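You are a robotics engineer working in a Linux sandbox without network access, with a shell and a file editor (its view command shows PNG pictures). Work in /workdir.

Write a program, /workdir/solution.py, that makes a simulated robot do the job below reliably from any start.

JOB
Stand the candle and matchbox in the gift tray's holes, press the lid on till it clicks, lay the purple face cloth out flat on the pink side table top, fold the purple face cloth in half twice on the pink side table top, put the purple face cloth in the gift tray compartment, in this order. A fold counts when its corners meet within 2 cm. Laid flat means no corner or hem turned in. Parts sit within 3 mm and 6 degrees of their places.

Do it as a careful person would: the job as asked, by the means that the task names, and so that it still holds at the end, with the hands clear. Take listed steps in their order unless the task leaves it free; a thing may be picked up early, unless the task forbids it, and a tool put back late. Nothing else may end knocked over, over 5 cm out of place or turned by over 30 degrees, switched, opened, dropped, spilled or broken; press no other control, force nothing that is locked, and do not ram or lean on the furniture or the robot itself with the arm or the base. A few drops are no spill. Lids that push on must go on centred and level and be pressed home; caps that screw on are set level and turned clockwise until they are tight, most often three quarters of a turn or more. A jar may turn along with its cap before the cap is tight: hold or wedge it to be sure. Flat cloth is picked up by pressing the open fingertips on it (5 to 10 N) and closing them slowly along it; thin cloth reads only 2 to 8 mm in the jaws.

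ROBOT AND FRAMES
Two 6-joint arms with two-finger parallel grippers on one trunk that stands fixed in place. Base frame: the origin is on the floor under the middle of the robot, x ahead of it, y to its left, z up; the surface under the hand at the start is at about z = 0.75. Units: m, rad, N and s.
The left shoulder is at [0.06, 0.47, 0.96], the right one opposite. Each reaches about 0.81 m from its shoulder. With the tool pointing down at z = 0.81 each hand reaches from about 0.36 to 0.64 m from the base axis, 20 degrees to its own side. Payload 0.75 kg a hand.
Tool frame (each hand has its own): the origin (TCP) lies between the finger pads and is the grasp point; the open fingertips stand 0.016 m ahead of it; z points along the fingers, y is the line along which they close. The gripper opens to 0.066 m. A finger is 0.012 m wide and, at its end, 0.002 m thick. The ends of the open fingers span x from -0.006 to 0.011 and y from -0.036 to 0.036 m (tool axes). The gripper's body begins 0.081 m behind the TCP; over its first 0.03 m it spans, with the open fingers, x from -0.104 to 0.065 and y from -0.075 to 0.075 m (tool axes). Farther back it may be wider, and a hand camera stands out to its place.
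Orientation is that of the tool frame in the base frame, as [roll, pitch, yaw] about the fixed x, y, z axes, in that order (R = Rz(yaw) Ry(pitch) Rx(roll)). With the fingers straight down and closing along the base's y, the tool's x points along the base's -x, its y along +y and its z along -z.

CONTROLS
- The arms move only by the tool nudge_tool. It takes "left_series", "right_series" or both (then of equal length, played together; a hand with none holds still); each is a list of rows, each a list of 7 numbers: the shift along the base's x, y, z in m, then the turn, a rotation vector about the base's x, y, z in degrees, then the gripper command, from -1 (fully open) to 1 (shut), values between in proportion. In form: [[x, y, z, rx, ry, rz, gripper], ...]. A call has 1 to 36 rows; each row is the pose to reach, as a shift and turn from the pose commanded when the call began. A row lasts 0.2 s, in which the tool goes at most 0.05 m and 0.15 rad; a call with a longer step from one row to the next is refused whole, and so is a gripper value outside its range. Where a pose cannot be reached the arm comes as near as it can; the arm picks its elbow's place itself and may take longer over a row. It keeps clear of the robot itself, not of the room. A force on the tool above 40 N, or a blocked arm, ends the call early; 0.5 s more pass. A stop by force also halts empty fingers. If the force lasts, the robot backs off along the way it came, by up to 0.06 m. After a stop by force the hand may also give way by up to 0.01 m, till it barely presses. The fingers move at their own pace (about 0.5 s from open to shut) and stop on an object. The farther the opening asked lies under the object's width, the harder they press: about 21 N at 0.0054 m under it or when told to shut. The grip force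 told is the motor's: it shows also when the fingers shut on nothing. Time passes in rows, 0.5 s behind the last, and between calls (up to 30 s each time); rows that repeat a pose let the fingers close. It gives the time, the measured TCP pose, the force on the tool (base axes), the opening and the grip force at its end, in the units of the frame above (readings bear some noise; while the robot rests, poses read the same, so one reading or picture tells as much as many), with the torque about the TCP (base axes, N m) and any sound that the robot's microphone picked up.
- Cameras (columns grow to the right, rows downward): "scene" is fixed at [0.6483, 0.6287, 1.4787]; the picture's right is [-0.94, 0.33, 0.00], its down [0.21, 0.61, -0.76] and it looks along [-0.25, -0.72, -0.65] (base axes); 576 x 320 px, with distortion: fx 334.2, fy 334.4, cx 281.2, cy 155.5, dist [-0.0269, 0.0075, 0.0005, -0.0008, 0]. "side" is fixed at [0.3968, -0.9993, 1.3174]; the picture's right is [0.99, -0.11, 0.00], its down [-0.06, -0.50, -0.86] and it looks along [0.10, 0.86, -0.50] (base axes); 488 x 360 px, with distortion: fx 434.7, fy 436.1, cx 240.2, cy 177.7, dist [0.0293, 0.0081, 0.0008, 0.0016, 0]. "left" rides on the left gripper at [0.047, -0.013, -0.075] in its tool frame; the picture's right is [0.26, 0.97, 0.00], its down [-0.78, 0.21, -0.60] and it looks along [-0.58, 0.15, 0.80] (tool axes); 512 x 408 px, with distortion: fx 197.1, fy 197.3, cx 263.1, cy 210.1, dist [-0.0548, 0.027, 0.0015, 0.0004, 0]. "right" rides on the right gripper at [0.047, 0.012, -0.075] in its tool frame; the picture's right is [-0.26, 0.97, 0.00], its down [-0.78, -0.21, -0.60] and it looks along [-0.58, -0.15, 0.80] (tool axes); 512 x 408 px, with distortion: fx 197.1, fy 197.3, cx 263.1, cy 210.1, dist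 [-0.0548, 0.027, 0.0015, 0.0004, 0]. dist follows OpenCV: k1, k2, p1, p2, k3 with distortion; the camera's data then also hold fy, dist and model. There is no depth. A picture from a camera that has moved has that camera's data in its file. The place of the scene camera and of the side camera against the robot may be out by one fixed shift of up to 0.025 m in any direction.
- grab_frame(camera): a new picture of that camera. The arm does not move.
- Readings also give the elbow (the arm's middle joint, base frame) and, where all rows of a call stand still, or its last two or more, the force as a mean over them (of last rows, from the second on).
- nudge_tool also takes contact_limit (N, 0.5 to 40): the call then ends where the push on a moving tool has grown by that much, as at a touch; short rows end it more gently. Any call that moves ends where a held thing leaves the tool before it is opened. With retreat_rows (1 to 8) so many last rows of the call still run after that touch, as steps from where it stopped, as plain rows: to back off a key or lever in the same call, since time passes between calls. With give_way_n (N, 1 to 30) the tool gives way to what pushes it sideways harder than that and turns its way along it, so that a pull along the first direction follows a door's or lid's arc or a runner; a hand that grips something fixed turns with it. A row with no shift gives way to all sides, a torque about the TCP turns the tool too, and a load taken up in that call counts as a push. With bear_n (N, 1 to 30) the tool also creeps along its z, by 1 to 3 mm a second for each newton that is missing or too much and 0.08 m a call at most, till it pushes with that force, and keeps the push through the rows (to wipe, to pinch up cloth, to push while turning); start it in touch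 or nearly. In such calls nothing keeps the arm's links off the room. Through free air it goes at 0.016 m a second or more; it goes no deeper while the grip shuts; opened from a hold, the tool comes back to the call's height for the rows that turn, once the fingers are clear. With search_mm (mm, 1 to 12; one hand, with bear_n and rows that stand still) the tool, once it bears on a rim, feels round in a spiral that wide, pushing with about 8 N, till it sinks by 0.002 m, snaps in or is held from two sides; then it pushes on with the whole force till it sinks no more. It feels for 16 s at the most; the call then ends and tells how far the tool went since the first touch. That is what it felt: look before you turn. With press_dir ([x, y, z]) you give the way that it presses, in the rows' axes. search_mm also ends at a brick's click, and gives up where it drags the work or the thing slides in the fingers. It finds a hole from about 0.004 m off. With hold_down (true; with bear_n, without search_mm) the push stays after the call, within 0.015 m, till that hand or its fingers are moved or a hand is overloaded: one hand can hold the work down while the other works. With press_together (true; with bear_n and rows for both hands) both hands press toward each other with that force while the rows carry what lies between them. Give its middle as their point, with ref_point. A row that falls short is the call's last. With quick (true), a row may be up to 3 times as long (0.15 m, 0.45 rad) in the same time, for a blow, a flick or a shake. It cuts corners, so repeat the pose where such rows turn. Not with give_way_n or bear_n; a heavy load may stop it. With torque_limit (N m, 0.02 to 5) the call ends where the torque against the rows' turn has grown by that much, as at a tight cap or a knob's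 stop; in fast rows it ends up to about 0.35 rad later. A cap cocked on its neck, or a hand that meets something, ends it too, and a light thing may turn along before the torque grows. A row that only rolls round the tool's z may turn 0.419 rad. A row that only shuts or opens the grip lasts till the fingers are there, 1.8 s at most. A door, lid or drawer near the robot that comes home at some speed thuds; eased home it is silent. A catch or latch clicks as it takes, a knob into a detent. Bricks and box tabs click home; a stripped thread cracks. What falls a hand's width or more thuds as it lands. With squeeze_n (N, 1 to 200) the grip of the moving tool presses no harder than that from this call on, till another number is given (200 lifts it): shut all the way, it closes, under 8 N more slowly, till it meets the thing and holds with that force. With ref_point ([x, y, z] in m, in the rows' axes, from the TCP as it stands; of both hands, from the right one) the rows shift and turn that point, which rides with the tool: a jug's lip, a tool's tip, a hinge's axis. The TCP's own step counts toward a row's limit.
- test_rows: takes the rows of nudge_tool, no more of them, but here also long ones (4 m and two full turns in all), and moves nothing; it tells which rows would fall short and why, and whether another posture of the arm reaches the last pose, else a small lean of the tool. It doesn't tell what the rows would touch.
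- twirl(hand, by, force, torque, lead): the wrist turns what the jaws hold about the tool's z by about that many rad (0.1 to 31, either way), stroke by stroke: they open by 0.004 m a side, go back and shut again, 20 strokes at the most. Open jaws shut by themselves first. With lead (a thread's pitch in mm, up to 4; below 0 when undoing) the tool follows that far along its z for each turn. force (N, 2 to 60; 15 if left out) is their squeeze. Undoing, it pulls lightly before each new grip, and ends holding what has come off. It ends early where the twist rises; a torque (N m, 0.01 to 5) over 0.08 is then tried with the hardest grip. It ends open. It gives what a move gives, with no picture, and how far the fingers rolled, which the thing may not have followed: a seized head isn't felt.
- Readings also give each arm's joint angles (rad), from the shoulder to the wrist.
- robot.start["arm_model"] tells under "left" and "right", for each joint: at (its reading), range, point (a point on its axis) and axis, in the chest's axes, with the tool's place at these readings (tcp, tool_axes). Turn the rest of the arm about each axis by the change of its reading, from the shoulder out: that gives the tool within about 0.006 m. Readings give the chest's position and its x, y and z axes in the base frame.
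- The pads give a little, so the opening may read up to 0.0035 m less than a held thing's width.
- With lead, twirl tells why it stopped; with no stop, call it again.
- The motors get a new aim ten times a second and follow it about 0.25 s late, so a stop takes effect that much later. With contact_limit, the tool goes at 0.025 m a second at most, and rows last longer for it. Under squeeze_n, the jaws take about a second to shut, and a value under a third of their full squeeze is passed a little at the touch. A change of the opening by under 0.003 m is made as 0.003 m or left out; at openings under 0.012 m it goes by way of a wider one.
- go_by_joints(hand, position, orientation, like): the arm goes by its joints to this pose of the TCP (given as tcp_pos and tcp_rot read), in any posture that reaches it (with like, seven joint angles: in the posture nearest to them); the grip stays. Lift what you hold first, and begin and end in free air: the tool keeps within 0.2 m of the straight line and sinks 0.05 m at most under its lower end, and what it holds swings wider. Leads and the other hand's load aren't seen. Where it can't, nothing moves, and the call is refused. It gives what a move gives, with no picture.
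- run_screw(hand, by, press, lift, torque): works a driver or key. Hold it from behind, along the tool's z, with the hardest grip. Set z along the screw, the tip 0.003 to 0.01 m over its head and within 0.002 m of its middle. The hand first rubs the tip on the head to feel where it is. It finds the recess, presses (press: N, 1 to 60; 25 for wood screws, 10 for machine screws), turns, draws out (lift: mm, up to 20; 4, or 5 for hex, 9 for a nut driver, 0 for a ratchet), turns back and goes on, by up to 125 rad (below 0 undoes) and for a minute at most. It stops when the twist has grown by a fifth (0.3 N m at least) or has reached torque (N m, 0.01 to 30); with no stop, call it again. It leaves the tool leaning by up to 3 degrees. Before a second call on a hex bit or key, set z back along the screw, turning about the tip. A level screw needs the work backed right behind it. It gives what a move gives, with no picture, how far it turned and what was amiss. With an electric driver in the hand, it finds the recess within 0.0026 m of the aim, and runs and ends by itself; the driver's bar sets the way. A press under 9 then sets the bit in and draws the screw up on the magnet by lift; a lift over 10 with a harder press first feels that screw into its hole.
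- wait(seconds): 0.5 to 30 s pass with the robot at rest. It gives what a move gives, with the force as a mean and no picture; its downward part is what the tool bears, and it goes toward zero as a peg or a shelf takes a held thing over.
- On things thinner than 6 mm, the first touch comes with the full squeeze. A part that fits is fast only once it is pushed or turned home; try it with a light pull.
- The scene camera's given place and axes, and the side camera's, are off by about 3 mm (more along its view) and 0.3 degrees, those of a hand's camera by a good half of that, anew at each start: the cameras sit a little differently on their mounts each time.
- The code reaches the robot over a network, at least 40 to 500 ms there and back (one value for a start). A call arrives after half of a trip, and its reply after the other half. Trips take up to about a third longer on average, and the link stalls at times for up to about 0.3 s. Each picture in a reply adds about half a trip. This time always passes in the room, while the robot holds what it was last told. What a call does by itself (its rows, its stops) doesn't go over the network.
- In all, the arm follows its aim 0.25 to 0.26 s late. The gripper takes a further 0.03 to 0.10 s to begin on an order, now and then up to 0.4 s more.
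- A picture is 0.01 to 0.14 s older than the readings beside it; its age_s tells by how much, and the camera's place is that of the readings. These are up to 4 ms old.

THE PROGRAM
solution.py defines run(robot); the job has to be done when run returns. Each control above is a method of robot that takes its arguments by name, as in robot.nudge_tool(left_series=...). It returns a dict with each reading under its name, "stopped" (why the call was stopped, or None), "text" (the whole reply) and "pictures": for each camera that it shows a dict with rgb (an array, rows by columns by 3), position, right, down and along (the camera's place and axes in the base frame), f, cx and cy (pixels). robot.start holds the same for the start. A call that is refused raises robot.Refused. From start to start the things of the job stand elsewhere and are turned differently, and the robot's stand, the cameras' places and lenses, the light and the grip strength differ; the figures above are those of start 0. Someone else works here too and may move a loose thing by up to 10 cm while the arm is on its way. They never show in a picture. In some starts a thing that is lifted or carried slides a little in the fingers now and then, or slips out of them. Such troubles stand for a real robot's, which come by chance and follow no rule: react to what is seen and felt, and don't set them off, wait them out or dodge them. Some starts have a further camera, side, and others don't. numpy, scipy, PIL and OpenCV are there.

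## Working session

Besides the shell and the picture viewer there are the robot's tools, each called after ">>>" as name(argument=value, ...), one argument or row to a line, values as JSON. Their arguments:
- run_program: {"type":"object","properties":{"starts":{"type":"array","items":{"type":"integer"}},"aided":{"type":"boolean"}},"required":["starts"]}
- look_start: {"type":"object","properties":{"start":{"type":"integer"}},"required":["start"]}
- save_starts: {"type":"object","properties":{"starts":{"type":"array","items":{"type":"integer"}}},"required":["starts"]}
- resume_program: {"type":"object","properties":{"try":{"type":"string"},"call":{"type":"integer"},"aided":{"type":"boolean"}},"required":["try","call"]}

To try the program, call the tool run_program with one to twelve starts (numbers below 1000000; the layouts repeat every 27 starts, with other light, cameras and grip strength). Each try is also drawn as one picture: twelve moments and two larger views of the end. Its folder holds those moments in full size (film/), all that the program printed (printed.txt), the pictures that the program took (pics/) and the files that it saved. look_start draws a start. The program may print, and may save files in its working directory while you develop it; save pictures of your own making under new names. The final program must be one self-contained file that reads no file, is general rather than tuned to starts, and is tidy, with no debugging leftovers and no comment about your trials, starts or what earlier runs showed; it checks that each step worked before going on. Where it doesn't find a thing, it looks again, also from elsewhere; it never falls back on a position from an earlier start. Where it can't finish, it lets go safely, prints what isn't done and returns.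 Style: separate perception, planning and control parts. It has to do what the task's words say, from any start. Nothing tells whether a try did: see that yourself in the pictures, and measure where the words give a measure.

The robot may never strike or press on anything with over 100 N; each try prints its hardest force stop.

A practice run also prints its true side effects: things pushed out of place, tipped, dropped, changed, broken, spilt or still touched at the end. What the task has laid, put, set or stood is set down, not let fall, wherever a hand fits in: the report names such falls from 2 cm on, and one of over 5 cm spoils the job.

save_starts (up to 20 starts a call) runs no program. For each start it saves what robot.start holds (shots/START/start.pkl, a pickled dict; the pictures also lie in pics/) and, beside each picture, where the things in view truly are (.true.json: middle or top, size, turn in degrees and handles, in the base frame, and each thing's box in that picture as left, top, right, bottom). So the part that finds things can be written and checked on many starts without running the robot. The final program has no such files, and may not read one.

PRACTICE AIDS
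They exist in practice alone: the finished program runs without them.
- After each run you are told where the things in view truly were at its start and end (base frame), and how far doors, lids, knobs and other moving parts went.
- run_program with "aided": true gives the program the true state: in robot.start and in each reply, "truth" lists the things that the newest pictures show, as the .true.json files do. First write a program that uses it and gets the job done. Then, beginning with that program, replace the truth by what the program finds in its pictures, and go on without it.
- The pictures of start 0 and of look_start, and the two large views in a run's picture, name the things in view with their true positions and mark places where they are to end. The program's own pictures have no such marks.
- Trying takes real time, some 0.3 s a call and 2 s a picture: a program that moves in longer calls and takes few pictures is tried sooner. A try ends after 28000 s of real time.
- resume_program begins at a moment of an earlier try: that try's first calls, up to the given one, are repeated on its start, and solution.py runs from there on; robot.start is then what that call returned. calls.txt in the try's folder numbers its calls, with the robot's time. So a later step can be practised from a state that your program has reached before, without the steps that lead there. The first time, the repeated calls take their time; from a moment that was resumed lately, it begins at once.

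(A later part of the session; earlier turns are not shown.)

```bash
cd /workdir; cat dev/e18.py; cat dev/slib.py; cat dev/t66.py; cat dev/wlib.py; cat dev/harness.py
```

```text
REC = []
def rec(cw, tag, look=True, **k):
    if look: cw.hands.picture('scene')
    w = cw.world
    REC.append(dict(tag=tag, rep=cw.rep, start=START, T=_T()[cw.idx], tips=np.array([w.tip(s) for s in SIDES[::-1]]), tools=[w.tool(s) for s in SIDES[::-1]], widths=[w.opening[s] for s in SIDES[::-1]], tray=w.tray, table=w.table, n=cw.hands.robot.n, **k))
    _pk.dump(REC, open('rec.pkl', 'wb'))
CW = []
def _staged(): return CW and getattr(CW[0], 'stage', '') in ('first', 'second', 'pack')
spy(ClothWork, 'pick_up', lambda s, r, pinches, *a: _staged() and rec(s, s.stage + ' lifted', spots=[p.spot for p in pinches], seen=[p.corner and p.corner.point for p in pinches], inward=[p.inward for p in pinches]))
spy(Hands, 'slide_jaws', before=lambda s, still, gap, force: _staged() and gap > 0 and rec(CW[0], CW[0].stage + ' low'))
spy(ClothWork, 'arc', lambda s, r, pinches, ends, way, steps: len(steps) == 2 and rec(s, s.stage + ' aim', False, ends=np.array(ends), way=way))
spy(Hands, 'look', lambda s, v, side, *a: _staged() and not getattr(CW[0], 'surveying', 0) and keep('%d %s %s %s' % (CW[0].rep, 'aim' if s.gap[side] == 0 else 'hover', CW[0].stage, side), [v], CW[0]))
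spy(ClothWork, 'survey', lambda s, *a: setattr(s, 'surveying', 0), lambda s, *a: setattr(s, 'surveying', 1))
def run(robot):
    hands = Hands(robot, World(robot.start)); get_bearings(hands); w = hands.world; hands.look_at('right', lookouts(w)[1], 0.37)
    cw = ClothWork(hands); CW.append(cw); rng = np.random.default_rng(START); U = lambda a, b: rng.uniform(a, b) / 1e3
    for cw.rep in range(REPS):
        if robot.n > 170 * REPS - 100: break
        cw.stage = ''; corners = cw.flatten()
        p = choose(rng, U, cw.rep); cw.__dict__.update(p)
        rec(cw, 'flat', False, box=corners, aim1=cw.AIM1, aim2=cw.AIM2, release=cw.RELEASE, p=p, open=truth('cloth')['lies_open'])
        cw.first_fold(corners); box = cw.folded_corners(2); rec(cw, 'first', False, box=box)
        if box is None: continue
        cw.RELEASE = 0.058; cw.second_fold(box); box = cw.folded_corners(4); rec(cw, 'second', False, box=box)
        if box is None: continue
        cw.slide('left', box, cw.place(0.222, 0.118)); box = cw.folded_corners(4); rec(cw, 'side', False, box=box)
        if box is None: continue
        keep('%d side' % cw.rep, cw.views_from_side(box[2], np.radians([-22, -45, -68]) + bearing(w.table[:, 0])), cw); DATA[-1][3]['box'] = box
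        cw.slide('left', box, cw.place(cw.measure(w.in_tray(COMPARTMENT)[:2])[0], 0.118)); box = cw.folded_corners(4); rec(cw, 'slide', False, box=box)
        if box is None: continue
        cw.pack(box); box = cw.folded_corners(4); rec(cw, 'pack', False, box=box)
REPS = 3
def _tilt(s, pinches, ends, way, *a):
    if s.stage == 'second':
        pinches[0].pose = frame(leaning(pinches[0].pose[:3, :3], np.arcsin((s.TILT - 0.005) / 0.056), bearing(way)), pinches[0].pose[:3, 3])
spy(ClothWork, 'fold_over', before=_tilt)
def choose(rng, U, rep):
    iron = (rep + START) % 2
    return dict(RELEASE=0.052, PACK_DEPTH=rng.choice([0.052, 0.058]), PACK_STEP=0.012, PACK_PIN=bool(rng.integers(2)), TILT=[0.005, -0.002][iron],
                AIM2=np.array([[0.0105, 0.005][iron], 0]), AIM1=np.array([[0.006, 0.008], [0.009, 0.001]]))
exec(open('/workdir/dev/lib.py').read())
import os
def side_data(pat):
    out=[]
    for tag,vs,near,c in load_data(pat):
        if tag.endswith('side') and 'box' in c and np.shape(c['box'])==(4,2):
            out.append((tag.split()[0][4:]+'.'+tag.split()[2],unpack(vs),c['box'][2],np.array(c['own_corners'])[c['idx']],c))
    return out
def plane(v,point,cell=0.0005):
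    out=left_of(point-v.pose[:2,3]); u=np.arange(0.03,-0.045,-cell); z=np.arange(0.052,-0.012,-cell)
    G=at_height(point+u[None,:,None]*out)+z[:,None,None]*UP
    return v.project(G).astype(np.float32),u,z,out
def onplane(v,point,P):
    e=v.pose[:3,3]; f=unit(point-e[:2]); t=((point-e[:2])@f)/((P[:,:2]-e[:2])@f); Q=e+(P-e)*t[:,None]
    return np.c_[(Q[:,:2]-point)@left_of(f),Q[:,2]-0.75]
def sp(T): return np.linalg.norm(T[:,None,:2]-T[:,:2],axis=2).max()*1e3
def profile(view,point,thr=0.16):
    uv,u,z,out=plane(view,point); red,blue=(sample(view.colour[k],uv) for k in (0,1))
    m=blobs(grown(shrunk((blue>thr)&(blue>red-0.04),1),1),100)[0]
    return np.where(m.any(1),u[m.argmax(1)],-0.06)[::-1],z[::-1],out,m
def tips(V,point,lam=1.0,win=9,thr=0.16,sm=1.0,look=4):
    P=[profile(v,point,thr) for v in V]; U=np.array([p[0] for p in P]); z=P[0][1]; N=np.array([p[2] for p in P])
    S=gaussian_filter1d(U.mean(0),sm); rows=[]
    for sign in (1,-1):
        f=S+sign*lam*z; rows+=[r-sign*3 for r in np.flatnonzero((f==maximum_filter1d(f,win))&(S>S.max()-0.032)) if 3<r<len(z)-4]
    rows=np.array(sorted(rows)); W=maximum_filter1d(U,look+1,axis=1)[:,rows]
    X=np.linalg.lstsq(N,W,rcond=None)[0].T
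    return np.c_[X,z[rows]],P
exec(open('/workdir/dev/slib.py').read())
S=side_data('029*'); S.sort(key=lambda s:sp(s[3]))
for kw in (dict(),dict(lam=0.6),dict(lam=1.5),dict(win=13),dict(thr=0.12),dict(thr=0.2),dict(look=2),dict(look=6),dict(sm=2)):
    E=np.array([[sp(T),sp(tips(V,pt,**kw)[0])] for name,V,pt,T,c in S]); d=E[:,1]-E[:,0]
    print(kw,'bias %.1f sd %.1f mad %.1f'%(d.mean(),d.std(),np.median(np.abs(d-np.median(d)))*1.48),'corr %.2f'%np.corrcoef(E.T)[0,1])
    if not kw: print(' '.join('%s:%d/%d'%(s[0],*e) for s,e in zip(S,E)))
def spy(cls, name, after=None, before=None):
    f = getattr(cls, name)
    def g(self, *a, **k):
        if before: before(self, *a)
        r = f(self, *a, **k)
        if after: after(self, r, *a)
        return r
    setattr(cls, name, g)
def mm(v, d=0): return str(np.round(np.asarray(v) * 1e3, d).tolist()).replace('.0,', ',').replace('.0]', ']').replace(' ', '').replace('-0,', '0,').replace('-0]', '0]')
def aided(): return truth('gift tray') is not None
def tr_rel(word):
    t, y = truth(word), truth('gift tray')
    if t is None: return np.zeros(3), dict(tilt=0, yaw=0)
    return carry(invert(on_table(*y['centre'][:2], np.radians(y['yaw'] + 90))), np.array(t['centre'])), t
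def _T(): return np.array(truth('cloth')['own_corners']) if aided() else np.zeros((4, 3))
def spread4():
    T = _T(); return round(float(np.linalg.norm(T[:, None, :2] - T[:, :2], axis=2).max() * 1e3))
def rel(cw):
    T = _T()[cw.idx]; T = np.c_[cw.measure(T[:, :2]) - cw.measure(T[1, :2]), T[:, 2] - 0.75]
    return ' '.join(mm(T[k]) for k in (0, 3, 2))
DATA = []
def keep(tag, views, cw):
    DATA.append((tag, [dict(rgb=cv2.imencode('.png', v.rgb)[1], pose=v.pose, focal=v.focal, centre=v.centre, dist=v.distortion, hidden=np.packbits(v.hidden)) for v in views], np.array(cw.near),
                 dict(truth('cloth') or {}, idx=getattr(cw, 'idx', None), n=cw.hands.robot.n, tray=cw.world.tray, table=cw.world.table, true_tray=truth('gift tray'))))
    _pk.dump(DATA, open('data.pkl', 'wb'))
spy(Outline, '__init__', lambda s, r, views, *a: setattr(s, 'views', list(views)))
spy(Sighting, 'track', lambda s, r, pose, *a: note('TRACK', s.solid.name, 'tray %.2f' % getattr(s.view, 'tray_match', -1), None if r is None else (mm(twist_between(pose, r), 1), 'est-true', mm(carry(invert(s.world.tray), r[:3, 3]) - tr_rel(s.solid.name)[0], 1))))
spy(Sighting, 'in_jaws', lambda s, r, pose, tool: note('JAWS' if np.abs(twist_between(pose, r) * [1, 1, 1, .04, .04, .04]).max() < 0.003 else 'R SLIP', s.solid.name, mm(twist_between(invert(tool) @ pose, invert(tool) @ r)[[0, 2, 4]], 1), 'est-true', mm(carry(invert(s.world.tray), r[:3, 3]) - tr_rel(s.solid.name)[0], 1)))
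spy(PartWork, 'plan_grasp', lambda s, r, solid, pose: note('GRASP', solid.name, 'lean %.2f yaw %.0f gap %.3f room %.3f' % (np.arccos(-r[0][2, 2]), np.degrees(yaw_of(r[0])), r[1], room_over(hand_points(*r), s.obstacles(solid)))))
spy(PartWork, 'pick_up', lambda s, r, solid: r or note('R nopick', solid.name, s.hands.robot.n))
spy(PartWork, 'is_home', lambda s, r, solid: r or note('R nothome', solid.name, s.hands.robot.n))
spy(PartWork, 'set_aside', lambda s, r, solid: note('R aside', solid.name, s.hands.robot.n))
spy(PartWork, 'is_seated', lambda s, r, solid: note('R', solid.name, '' if r else 'NOT', s.hands.robot.n, mm(tr_rel(solid.name)[0] - np.r_[FITS[solid].place, 0]), round(tr_rel(solid.name)[1]['tilt'])))
spy(PartWork, 'press_lid', lambda s, r: note('R click', s.hands.robot.n))
spy(World, 'refind_tray', lambda s, r, view, o: note('R refind %.2f' % view.tray_match))
spy(Hands, 'settle', lambda s, r, goals, *a: note('SETTLED', *[mm(twist_between(s.world.tool(h), g), 1) for h, g in goals.items()]))
def _survey(s, o, layers=1):
    keep('survey%d' % layers, o.views, s); c = truth('cloth') or {}
    note('SURVEY', layers, len(o.views), c.get('lies_open'), c.get('top_z'), mm(s.measure(_T()[:, :2]).ravel()), mm(np.linalg.norm(o.box() - np.roll(o.box(), 1, 0), axis=1)) + ' %.1f' % (o.misfit(o.box()) * 1e3) if o.whole else '')
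spy(ClothWork, 'survey', _survey)
def _flat(s, corners):
    T0 = _T(); s.idx = [np.argmin(np.linalg.norm(T0[:, :2] - c, axis=1)) for c in corners]
    note('R FLAT', s.hands.robot.n, (truth('cloth') or {}).get('lies_open'), mm(s.measure(corners)[[0, 2]].ravel()))
spy(ClothWork, 'flatten', _flat)
def _folded(s, r, layers):
    T = _T()[s.idx]; e = s.measure(T[[0, 3], :2]) - s.measure(T[[1, 2], :2])
    note('R', s.stage, '' if r is not None else 'NO', *([mm(e[0]), mm(e[1])] if layers == 2 else [spread4()]))
spy(ClothWork, 'folded_corners', _folded)
for _n in ('first_fold', 'second_fold', 'slide', 'pack'):
    spy(ClothWork, _n, before=lambda s, *a, n=_n: setattr(s, 'stage', n.replace('_fold', '')))
spy(ClothWork, 'pick_up', lambda s, r, pinches, *a: note('R w' if getattr(s, 'stage', '') == 'pack' else 'PINCH', r, mm([s.world.opening[p.side] for p in pinches], 1)))
spy(ClothWork, 'stretch', lambda s, r: note('STRETCH', mm(r)))
spy(ClothWork, 'recover', before=lambda s: note('LOST'))
spy(ClothWork, 'stow', lambda s, r: note('R at', mm(np.array((truth('cloth') or dict(centre=[0, 0]))['centre'][:2]) - s.world.in_tray(COMPARTMENT)[:2]), s.hands.robot.n))


# ============================ development harness (never in the final file) ============================
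import os as _os, pickle as _pk, sys as _sys, time as _tm, traceback as _tb
_TRUTH = {}
_LOGF = None
def note(*a):
    print(*a, file=_LOGF, flush=True)
def truth(word):
    return next((t for n, t in _TRUTH.items() if word in n and 'compartment' not in n), None)
def true_pose(word):
    t = truth(word)
    return frame(turn(UP * np.radians(t['yaw'])), t['centre'])
class _Spy:
    def __init__(s, robot):
        s._r, s.log, s.Refused, s.start, s.n = robot, [], robot.Refused, robot.start, 0
        s._keep('start', {}, robot.start)
    def _keep(s, name, kw, r):
        for t in r.get('truth', []) or []: _TRUTH[t['name']] = t
        r = dict(r)
        r['pictures'] = {c: dict(p, rgb=cv2.imencode('.png', np.ascontiguousarray(p['rgb']))[1]) for c, p in r.get('pictures', {}).items()}
        s.log.append((name, kw, r))
    def __getattr__(s, name):
        f = getattr(s._r, name)
        def call(**kw):
            r = f(**kw); s.n += 1
            s._keep(name, kw, r)
            if name == 'nudge_tool':
                o = {k: v for k, v in kw.items() if 'series' not in k}
                d = ' | '.join(f"{h[0]} n{len(kw[h+'_series'])} {np.round(np.array(kw[h+'_series'][-1][:3])*1e3,1)} g{kw[h+'_series'][-1][6]:.2f} -> {r[h+'_tcp_pos']} F{r[h+'_wrist_force']} w{r[h+'_width']} {r[h+'_finger_force']}" for h in SIDES if h + '_series' in kw)
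                extra = [l for l in r['text'].split('\n') if not l.startswith(('left_', 'right_', 'chest', 't:')) and 'joints allow' not in l]
                note(f"  #{s.n} t{r['t']}", d, o or '', 'STOP ' + r['stopped'] if r['stopped'] else '', ' '.join(extra)[:400])
            else: note(f"  #{s.n} {name}", kw)
            return r
        return call
START = int(_os.getcwd().split('start')[-1].split('_')[0]) if 'start' in _os.getcwd() else -1
_main = run
def run(robot):
    global _LOGF
    _LOGF = open('trace.txt', 'w'); np.set_printoptions(precision=4, suppress=True, linewidth=200)
    spy = _Spy(robot); t0 = _tm.time()
    try:
        _main(spy)
    except Exception:
        note(_tb.format_exc()); print(_tb.format_exc().strip().split(chr(10))[-1])
    finally:
        _pk.dump(spy.log, open('log.pkl', 'wb')); print('calls', spy.n, 'real', round(_tm.time() - t0))
```

```bash
cd /workdir; cat dev/src/20_view.py
```

```text
# ======================================================================================
# Perception
# ======================================================================================

# Colours are held as log(red / green), log(blue / green), log(brightness) and the amount of yellow.
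# An edge is known by the way in which these change outwards.
PINK = np.array([0.30, 0.05])
RIM_EDGE = np.array([0.0, 0.0, 0.0, -1.0])
FOOT_EDGE = np.array([0.0, 1.0, 0.0, 0.0])
TABLE_EDGE = np.array([-1.0, 0.0, 0.0, 0.0])
FINGER_EDGE = np.array([0.0, 0.0, 0.5, 0.0])


def camera_pose(picture):
    axes = np.transpose([picture["right"], picture["down"], picture["along"]])
    return frame(Rotation.from_matrix(axes).as_matrix(), picture["position"])


def grown(mask, radius):
    disc = cv2.getStructuringElement(cv2.MORPH_ELLIPSE, (2 * radius + 1,) * 2)
    return cv2.dilate(mask.astype(np.uint8), disc) > 0


def shrunk(mask, radius):
    return ~grown(~mask, radius)


def blobs(mask, least):
    """Connected regions of at least that many pixels, the largest first."""
    count, labels, stats, _ = cv2.connectedComponentsWithStats(mask.astype(np.uint8))
    areas = stats[:, cv2.CC_STAT_AREA]
    return [labels == k for k in sorted(range(1, count), key=lambda k: -areas[k]) if areas[k] >= least]


def sample(image, uv, outside=None):
    mode = dict(mode="nearest") if outside is None else dict(mode="constant", cval=outside)
    return map_coordinates(image, [uv[..., 1], uv[..., 0]], order=1, output=np.float32, **mode)


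class View:
    """A picture with its camera: projection, colour classes and edge search."""

    def __init__(self, picture):
        self.rgb = np.asarray(picture["rgb"])
        self.pose = camera_pose(picture)
        self.focal = np.array([picture["f"], picture.get("fy", picture["f"])])
        self.centre = np.array([picture["cx"], picture["cy"]])
        self.distortion = np.array(picture.get("dist", np.zeros(5)), float)
        self.hidden = self.covered = self.table = np.zeros(self.rgb.shape[:2], bool)
        red, green, blue = cv2.split(cv2.GaussianBlur(self.rgb.astype(np.float32), (0, 0), 0.7) + 6)
        self.colour = np.array([np.log(red / green), np.log(blue / green), np.log((red + green + blue) / 3)])
        tint, warmth = np.tensordot([[1, 1.3], [1, -1]], self.colour[:2] - PINK[:, None, None], 1)
        table = (np.abs(tint) < 0.15) & (np.abs(warmth) < 0.38) & (red > 90)
        if table.mean() > 0.03:
            self.colour[:2] += (PINK - np.median(self.colour[:2, table], axis=1))[:, None, None]
            self.colour[2] -= np.median(self.colour[2, table])
        else:
            self.colour[2] -= np.log(160)
        redness, blueness, light = self.colour
        self.colour = np.array([redness, blueness, light, (PINK[1] - blueness) * np.exp(light)], np.float32)
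        self.dark = light < -1.2
        self.pink = (np.hypot(redness - PINK[0], blueness - PINK[1]) < 0.115) & (light > -0.95)
        self.yellow = (blueness < -0.2) & (redness > 0) & (light > -1.5)
        self.gold = (blueness < -0.5) & (redness > 0)
        self.wax = (np.hypot(redness - 0.07, blueness - 0.13) < 0.085) & ~self.dark
        brown = (redness > 0.17) & (np.abs(blueness + 0.1) < 0.12) & (light < -0.6) & ~self.pink
        self.card = brown | (redness < -0.1)
        self.purple = (blueness - redness > 0.0) & (blueness > 0.2) & (redness > 0.04)

    def project(self, points):
        local = carry(invert(self.pose), points)
        x, y = np.moveaxis(local[..., :2] / np.maximum(local[..., 2:], 1e-3), -1, 0)
        k1, k2, p1, p2, k3 = self.distortion
        r2 = np.minimum(x * x + y * y, 3.5)
        radial = 1 + r2 * (k1 + r2 * (k2 + r2 * k3))
        bent = np.stack([x * radial + 2 * p1 * x * y + p2 * (r2 + 2 * x * x),
                         y * radial + 2 * p2 * x * y + p1 * (r2 + 2 * y * y)], axis=-1)
        return np.clip(bent * self.focal + self.centre, -5000, 5000)

    def ground(self, uv, height=0.0):
        """Where the rays through these pixels meet a level plane over the table."""
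        matrix = np.array([[self.focal[0], 0, self.centre[0]], [0, self.focal[1], self.centre[1]], [0, 0, 1]])
        flat = cv2.undistortPointsIter(np.asarray(uv, float).reshape(-1, 1, 2), matrix, self.distortion,
                                       None, None, (cv2.TERM_CRITERIA_COUNT, 20, 0))[:, 0]
        rays = np.c_[flat, np.ones(len(flat))] @ self.pose[:3, :3].T
        return self.pose[:3, 3] + rays * (TABLE_Z + height - self.pose[2, 3]) / np.minimum(rays[:, 2:], -1e-3)

    def sees(self, points):
        return sample(self.hidden, self.project(points), outside=1) < 0.5

    def region(self, outline):
        """Mask of the pixels inside a closed outline in space."""
        ends = np.roll(outline, -1, axis=0)
        dense = np.concatenate([np.linspace(a, b, 24, endpoint=False) for a, b in zip(outline, ends)])
        mask = np.zeros(self.hidden.shape, np.uint8)
        return cv2.fillPoly(mask, [np.round(self.project(dense)).astype(np.int32)], 1) > 0

    def slopes(self, points, normals):
        """How far each point's image moves along its normal, per metre along x, y and z."""
        moved = self.project(points[:, None] + 1e-5 * np.eye(3)) - self.project(points)[:, None]
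        return np.einsum("nkj,nj->nk", moved, normals) / 1e-5

    def normals(self, points, tangents, outwards):
        """Image normals of edges, pointing to the given side."""
        uv = self.project(points)
        along = unit(self.project(points + 1e-4 * tangents) - uv)
        normals = np.c_[along[:, 1], -along[:, 0]]
        return normals * np.sign(np.sum((self.project(points + 1e-4 * outwards) - uv) * normals, axis=1))[:, None]

    def find_edges(self, points, normals, radius, contrast):
        """The strongest colour step near each point, along its normal, and whether there is one.

        Only steps of the given contrast count, or with None any.
        """
        steps = np.arange(-radius - 2.5, radius + 2.6, 0.5)
        uv = self.project(points)
        lines = uv[:, None] + steps[None, :, None] * normals[:, None]
        across = np.c_[normals[:, 1], -normals[:, 0]][:, None]
        profiles = np.array([sum(sample(channel, lines + k * across) for k in (-1.2, 0, 1.2)) / 3
                             for channel in self.colour])
        change = 2 * gaussian_filter1d(profiles, 1.6, axis=2, order=1, mode="nearest")
        if contrast is None:
            strength = np.linalg.norm(change[:3] * [[[1]], [[1]], [[0.4]]], axis=0)
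        else:
            strength = np.einsum("knm,nk->nm", change, np.broadcast_to(contrast, (len(points), 4)))
        strength[sample(self.hidden, lines, outside=1) > 0] = 0
        rank = strength * np.exp(-0.5 * (steps / (1.5 * radius)) ** 2)
        best = 4 + np.argmax(rank[:, 4:-4], axis=1)
        before, peak, after = (strength[np.arange(len(best)), best + k] for k in (-1, 0, 1))
        found = (peak > 0.03) & (np.minimum(before, after) > 0) & (peak > 0.97 * np.maximum(before, after))
        offset = steps[best] + 0.5 * np.clip(0.5 * (before - after) / (before - 2 * peak + after - 1e-9), -1, 1)
        return uv + offset[:, None] * normals, found


def robust_weights(errors, scale):
    return 1 / (1 + (errors / scale) ** 2) ** 2


def finger_outlines(opening):
    return [FINGER_OUTLINE * [1, sign, 1] + [0, sign * opening / 2, 0] for sign in (1, -1)]


def finger_mask(view, mount, opening):
    """Pixels that the hand's own fingers may cover."""
    pose, view.pose = view.pose, mount
    mask = np.zeros(view.hidden.shape, np.uint8)
    for outline in finger_outlines(opening):
        outer, inner, outer_back, inner_back = view.project(outline)
        far = [outer + 900 * unit(outer_back - outer), inner + 900 * unit(inner_back - inner)]
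        cv2.fillPoly(mask, [np.round([inner, outer] + far).astype(np.int32)], 1)
    view.pose = pose
    below = np.arange(len(mask))[:, None] > outer[1] - 12
    return grown((mask > 0) | (view.dark & below & grown(mask, 40)), 3)


def fit_mount(picture, mount, opening):
    """The camera's pose in the tool frame, corrected by where it sees the fingers."""
    view = View(picture)
    points, tangents, outwards = [], [], []
    for outline in finger_outlines(opening):
        for a, b, count in ((0, 2, 12), (0, 1, 4), (1, 3, 12)):
            points += list(outline[a] + np.linspace(0.2, 0.75, count)[:, None] * (outline[b] - outline[a]))
            tangents += [outline[b] - outline[a]] * count
        outwards += list(points[len(outwards):] - outline.mean(axis=0))
    points, tangents, outwards = np.array(points), np.array(tangents), np.array(outwards)
    view.colour[2] = 2 * np.exp(view.colour[2])
    shift = np.zeros(3)
    for radius in (14, 14, 7, 3, 2):
        view.pose = shifted(mount, shift)
        normals = view.normals(points, tangents, outwards)
        edges, found = view.find_edges(points, normals, radius, FINGER_EDGE)
        for _ in range(3):
            view.pose = shifted(mount, shift)
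            errors = np.sum((view.project(points) - edges) * normals, axis=1)
            slopes = -view.slopes(points, normals)
            weighted = slopes.T * found * robust_weights(errors, radius / 1.5)
            prior = np.eye(3) / 0.002 ** 2
            shift = shift - np.linalg.solve(weighted @ slopes + prior, weighted @ errors + prior @ shift)
    return shifted(mount, shift)


def find_rectangle(views, inside, half, height, yaws):
    """Rough x, y and yaw of a rectangle from masks of its colour in several views."""
    cell = 0.008
    xs, ys = np.arange(-0.1, 1.3, cell), np.arange(-1.1, 1.1, cell)
    grid = at_height(np.stack(np.meshgrid(xs, ys, indexing="ij"), axis=-1), height)
    votes = np.zeros(grid.shape[:2], np.float32)
    for view, mask in zip(views, inside):
        known = ~view.hidden & ~view.dark
        votes += sample(np.where(mask, 1.0, -1.0) * known, view.project(grid), outside=0)
    votes = np.clip(votes, -1, 1)
    reach = np.arange(-np.ceil(np.hypot(*half) / cell) - 4, np.ceil(np.hypot(*half) / cell) + 5) * cell
    offsets = np.stack(np.meshgrid(reach, reach, indexing="ij"), axis=-1)
    best = (-np.inf, None)
    for yaw in yaws:
        beyond = np.max(np.abs(offsets @ turn(UP * yaw)[:2, :2]) - half, axis=-1)
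        kernel = np.where(beyond < 0, 1.0, np.where(beyond < 0.03, -1.0, 0.0)) * (beyond > -0.06)
        score = cv2.filter2D(votes, -1, kernel.astype(np.float32), borderType=cv2.BORDER_CONSTANT)
        i, j = np.unravel_index(np.argmax(score), score.shape)
        best = max(best, (score[i, j] / np.abs(kernel).sum(), (xs[i], ys[j], yaw)), key=lambda b: b[0])
    return np.array(best[1]) if best[0] > 0.25 else None


class World:
    """Kalman filter over both arms' joint errors and the places of the table and the tray.

    An arm's error is a fixed offset per joint, a sag that grows with each joint's load, and
    some play that is forgotten as the joints move.
    """

    ARM = {"left": np.arange(0, 15), "right": np.arange(15, 30)}
    TABLE, TRAY = np.arange(30, 33), np.arange(33, 36)
    OFFSET_SD = np.array([0.015, 0.015, 0.015, 0.05, 0.04, 0.06])
    SAG_SD = np.array([0.008, 0.008, 0.006])
    PLAY_SD = np.array([0.0022, 0.0025, 0.003, 0.004, 0.004, 0.004])

    def __init__(self, start):
        chest = frame(np.transpose(start["chest axes"]), start["chest position"])
        self.linkage = {side: Linkage(start["arm_model"][side], chest) for side in SIDES}
        self.state, self.covariance = np.zeros(36), np.eye(36)
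        self.angles, self.reading, self.opening, self.told_mount, self.mount = {}, {}, {}, {}, {}
        for side in SIDES:
            index = self.ARM[side]
            self.covariance[index, index] = np.r_[self.OFFSET_SD, self.SAG_SD, self.PLAY_SD] ** 2
        self.take_readings(start)
        for side in SIDES:
            self._assume_small_tip_error(side)
            picture = start["pictures"][side]
            self.told_mount[side] = invert(self.reading[side]) @ camera_pose(picture)
            self.mount[side] = fit_mount(picture, self.told_mount[side], self.opening[side])

    def _assume_small_tip_error(self, side):
        effect = np.zeros((3, 36))
        effect[:, self.ARM[side]] = self._corrected(side, self.angles[side], self.reading[side])[1][:3]
        spread = effect @ self.covariance @ effect.T + 0.006 ** 2 * np.eye(3)
        self.covariance -= self.covariance @ effect.T @ np.linalg.solve(spread, effect @ self.covariance)

    def _corrected(self, side, angles, reading):
        """True tool pose for a reading, and how it depends on the arm's part of the state."""
        linkage = self.linkage[side]
        told, jacobian, joints = linkage.forward(angles)
        wrist_load = np.clip(jacobian[2, 4] / 0.03, -1, 1)
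        sag = np.zeros((6, 3))
        sag[[1, 2, 4], [0, 1, 2]] = jacobian[2, 1] / 0.4, jacobian[2, 2] / 0.3, wrist_load
        basis = np.c_[np.eye(6), sag, np.eye(6)]
        true = linkage.forward(angles + basis @ self.state[self.ARM[side]])[0]
        return true @ invert(told) @ reading, jacobian @ basis

    def take_readings(self, reply):
        for side in SIDES:
            angles = np.array(reply[side + "_joint angles"])[self.linkage[side].real]
            moved = np.abs(angles - self.angles.get(side, angles))
            kept = np.exp(-moved / 0.25) * np.where(moved > 0.0015, 0.85, 0.99)
            play = self.ARM[side][9:]
            self.state[play] *= kept
            self.covariance[play] *= kept[:, None]
            self.covariance[:, play] *= kept
            self.covariance[play, play] += (1 - kept ** 2) * self.PLAY_SD ** 2
            self.angles[side] = angles
            rotation = Rotation.from_euler("xyz", reply[side + "_tcp_rot"]).as_matrix()
            self.reading[side] = frame(rotation, reply[side + "_tcp_pos"])
            self.opening[side] = reply[side + "_width"]

    def tool(self, side):
        return self._corrected(side, self.angles[side], self.reading[side])[0]

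    def tip(self, side):
        return carry(self.tool(side), FINGERTIP)

    def felt_height(self, side, height, doubt=0.002):
        """Correct an arm by the height over the table at which its fingers bear on something."""
        tool, effect = self._corrected(side, self.angles[side], self.reading[side])
        lowest = min(carry(tool, FINGER_END), key=lambda point: point[2])
        slope = np.zeros(36)
        slope[self.ARM[side]] = np.r_[UP, np.cross(lowest - tool[:3, 3], UP)] @ effect
        error, spread = lowest[2] - TABLE_Z - height, slope @ self.covariance @ slope + doubt ** 2
        if abs(error) < 0.012:
            gain = self.covariance @ slope / spread
            self.state -= gain * error
            self.covariance -= spread * np.outer(gain, gain)
        return error

    def reading_for(self, side, pose, angles):
        """What the arm will read when it truly is at a pose, and its joint angles there."""
        angles = self.linkage[side].inverse(pose, angles)
        return invert(self._corrected(side, angles, pose)[0] @ invert(pose)) @ pose, angles

    @property
    def table(self):
        return on_table(*self.state[self.TABLE])

    @property
    def tray(self):
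        return on_table(*self.state[self.TRAY])

    def in_tray(self, xy, height=0.0):
        return carry(self.tray, np.r_[xy, height])

    def table_outline(self, inset=0.0, height=0.0):
        return carry(self.table, np.c_[rectangle(TABLE_HALF - inset), np.full(4, height)])

    def floor(self, point):
        """The height over the table of what a cloth would lie on at a point."""
        local = carry(invert(self.tray), at_height(point))[:2]
        if np.all(np.abs(local - COMPARTMENT) < COMPARTMENT_HALF):
            return TRAY_FLOOR
        return TRAY_HEIGHT * np.all(np.abs(local) < TRAY_HALF)

    def is_cluttered(self, points):
        """Which points lie among the ornaments, in the wall or in the robot's platform."""
        x, y, z = carry(invert(self.table), points).T
        tops = [(points[:, 0] < PLATFORM[0]) * PLATFORM[1]]
        tops += [(x > from_x) * (y > from_y) * top for from_x, from_y, top in CLUTTER]
        return np.maximum(z, 0) < np.max(tops, axis=0)

    def is_free(self, points):
        """Whether points keep clear of the packed tray and of all that is not part of the job."""
        u, v, z = carry(invert(self.tray), points).T
        over_tray = (np.abs(u) < TRAY_HALF[0] + 0.008) & (np.abs(v) < TRAY_HALF[1] + 0.008)
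        over_tray &= np.maximum(np.abs(u), np.abs(v - COMPARTMENT[1])) > COMPARTMENT_HALF - 0.008
        in_tray = over_tray & (z < np.where(v < ROUND_HOLE[1] + 0.04, 0.07, TRAY_HEIGHT + 0.006))
        return not np.any(in_tray | self.is_cluttered(points))

    def tray_mask(self, view, margin=0.0):
        base = rectangle(TRAY_HALF + margin)
        foot, top = (carry(self.tray, np.c_[base, np.full(4, z)]) for z in (0, TRAY_HEIGHT))
        walls = [np.array([foot[k - 1], foot[k], top[k], top[k - 1]]) for k in range(4)]
        return np.any([view.region(face) for face in [top] + walls], axis=0)

    def guess(self, index, place):
        self.state[index] = place
        self.covariance[index], self.covariance[:, index] = 0, 0
        self.covariance[index, index] = np.array([0.025, 0.025, 0.05]) ** 2

    def find_table(self, views):
        place = find_rectangle(views, [v.pink | v.yellow | v.purple for v in views], TABLE_HALF, 0.0,
                               np.radians([-6, -3, 0, 3, 6]))
        if place is not None:
            self.guess(self.TABLE, place)
        return place is not None

    def find_tray(self, views):
        over = [v.yellow & v.region(self.table_outline(-0.03)) for v in views]
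        place = find_rectangle(views, over, TRAY_HALF, TRAY_HEIGHT / 2, np.radians(np.arange(-90, 90, 5)))
        if place is not None:
            self.guess(self.TRAY, place)
        return place is not None

    def orient_tray(self, view):
        """Turn the tray's frame so that its slot lies where the picture shows one."""
        along = np.linspace(-0.018, 0.018, 7)
        line = np.c_[np.full(7, SLOT[0]), SLOT[1] + along, np.full(7, TRAY_HEIGHT)]
        darkness = []
        for flip in ([1, 1, 1], [-1, -1, 1]):
            inside, beside = (carry(self.tray, (line + [dx, 0, 0]) * flip) for dx in (0, 0.025))
            seen = view.sees(inside).all() and view.sees(beside).all()
            light = [sample(view.colour[2], view.project(points)).mean() for points in (beside, inside)]
            darkness.append(light[0] - light[1] if seen else 0.0)
        if max(darkness) > 0.2 and darkness[1] > darkness[0]:
            self.state[self.TRAY[2]] = wrap(self.state[self.TRAY[2]] + np.pi)
        return max(darkness) > 0.2

    def _edges(self, camera):
        """Points on the outlines of the tray and of the table near it, as a camera sees them.

        Each comes with its tangent and outward direction and the number of its edge, the tray's from 4 on.
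        """
        rows = []
        for first, pose, half, spacing in ((0, self.table, TABLE_HALF, 0.01), (4, self.tray, TRAY_HALF, 0.005)):
            eye, corners = carry(invert(pose), camera[:3, 3]), rectangle(half)
            for k, (a, b) in enumerate(zip(corners, np.roll(corners, -1, axis=0))):
                along = unit(b - a)
                out = np.array([along[1], -along[0]])
                outside = (eye[:2] - a) @ out / eye[2]
                if first and 0.02 < outside < 0.25:
                    continue
                distances = np.arange(0.01, np.linalg.norm(b - a) - 0.008, spacing)[:, None]
                points = carry(pose, np.r_[a, TRAY_HEIGHT * (first and outside < 0.1)] + distances * np.r_[along, 0])
                rows += [np.r_[point, pose[:3, :2] @ along, pose[:3, :2] @ out, first + k] for point in points]
        rows = np.array(rows)
        rows = rows[np.abs(carry(invert(self.table), rows[:, :3] - self.tray[:3, 3] + self.table[:3, 3])[:, 1]) < 0.6]
        return rows[:, :3], rows[:, 3:6], rows[:, 6:9], rows[:, 9].astype(int)

    def hand_view(self, side, picture):
        """A hand's picture as a view, placed by what is known so far."""
        view = View(picture)
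        self.reading[side] = view.pose @ invert(self.told_mount[side])
        view.side, view.angles, view.reading = side, self.angles[side], self.reading[side]
        view.hidden = finger_mask(view, self.mount[side], self.opening[side])
        view.pose = self.tool(side) @ self.mount[side]
        view.table = view.region(self.table_outline(0.012))
        return view

    def _match_edges(self, view, radius):
        """Pair the outlines with a view's edges. Returns a function that gives their normal equations."""
        edges = self._edges(view.pose)
        free = view.sees(edges[0]) & (sample(view.covered | grown(view.purple, 3), view.project(edges[0])) < 0.5)
        points, tangents, outwards, edge = (values[free] for values in edges)
        on_tray, normals = edge >= 4, view.normals(points, tangents, outwards)
        contrast = np.where(points[:, 2:] > TABLE_Z + 0.01, RIM_EDGE, np.where(on_tray[:, None], FOOT_EDGE, TABLE_EDGE))
        pixels, found = view.find_edges(points, normals, radius, contrast)
        inside, outside = (sample(view.pink, pixels + step * normals) > 0.5 for step in (-2.5, 2.5))
        found &= np.where(on_tray, sample(view.yellow, pixels - 2.5 * normals) > 0.5, inside & ~outside)
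        variance = 0.4 ** 2 + np.bincount(edge, found, 8)[edge] * np.where(on_tray, 0.08, 0.25) ** 2 + (radius / 8) ** 2
        local = np.where(on_tray[:, None], carry(invert(self.tray), points), carry(invert(self.table), points))

        def equations():
            tool, effect = self._corrected(view.side, view.angles, view.reading)
            view.pose = tool @ self.mount[view.side]
            now = np.where(on_tray[:, None], carry(self.tray, local), carry(self.table, local))
            errors, slopes = np.sum((view.project(now) - pixels) * normals, axis=1), view.slopes(now, normals)
            jacobian = np.zeros((len(now), 36))
            jacobian[:, self.ARM[view.side]] = -np.c_[slopes, np.cross(now - tool[:3, 3], slopes)] @ effect
            for chosen, index in ((on_tray, self.TRAY), (~on_tray, self.TABLE)):
                spin = np.cross(now - at_height(self.state[index[:2]]), slopes)[:, 2]
                jacobian[:, index] = np.c_[slopes[:, :2], spin] * chosen[:, None]
            good = found & (np.abs(errors) < 1.3)
            view.tray_match, view.table_match = (good[chosen].mean() if chosen.sum() > 25 else 1.0
                                                 for chosen in (on_tray, ~on_tray))
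            weighted = jacobian.T * found * robust_weights(errors, 0.6 * radius) / variance
            return np.c_[weighted @ jacobian, weighted @ errors]

        return equations

    def _without_play(self, system, side):
        """A view's normal equations when the play in its joints is a matter of that view alone."""
        play = self.ARM[side][9:]
        system = system - system[:, play] @ np.linalg.solve(system[np.ix_(play, play)] + np.diag(self.PLAY_SD ** -2), system[play])
        system[play], system[:, play] = 0, 0
        return system

    def register(self, views, radii=(9, 5, 3, 2)):
        """Correct the state, and so the views' poses, by the edges in views from the hands.

        Each view's tray_match then tells what share of the tray's visible outline is where expected.
        """
        prior_state, prior = self.state.copy(), np.linalg.inv(self.covariance)
        for radius in radii:
            for view in views:
                view.pose = self._corrected(view.side, view.angles, view.reading)[0] @ self.mount[view.side]
            matches = [self._match_edges(view, radius) for view in views]
            for _ in range(3):
                systems = [match() for match in matches]
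                if len(views) > 1:
                    systems = [self._without_play(system, view.side) for system, view in zip(systems, views)]
                system = np.c_[prior, prior @ (self.state - prior_state)] + sum(systems)
                self.state -= np.linalg.solve(system[:, :-1], system[:, -1])
        self.covariance = np.linalg.inv(system[:, :-1])
        self.covariance[self.TRAY, self.TRAY] += np.array([2e-4, 2e-4, 1e-3]) ** 2

    def calibrate(self, views):
        """A first fit to several views at once, from far off. Tells whether they agree with it."""
        self.register(views, (32, 32, 24, 16, 12, 8, 5, 4))
        return min(view.tray_match for view in views) > 0.3


    def refind_tray(self, view, overview):
        """Look anew for a tray that does not match a hand's view. Nothing changes unless it then does."""
        before = self.state.copy(), self.covariance.copy(), view.pose
        if self.find_tray([view, overview]):
            yaw = self.TRAY[2]
            self.state[yaw] = before[0][yaw] + wrap(self.state[yaw] - before[0][yaw], np.pi)
            self.register([view], (32, 24, 16, 9, 5, 3, 2))
        if not 0.6 < view.tray_match < 1:
            self.state, self.covariance, view.pose = before
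```

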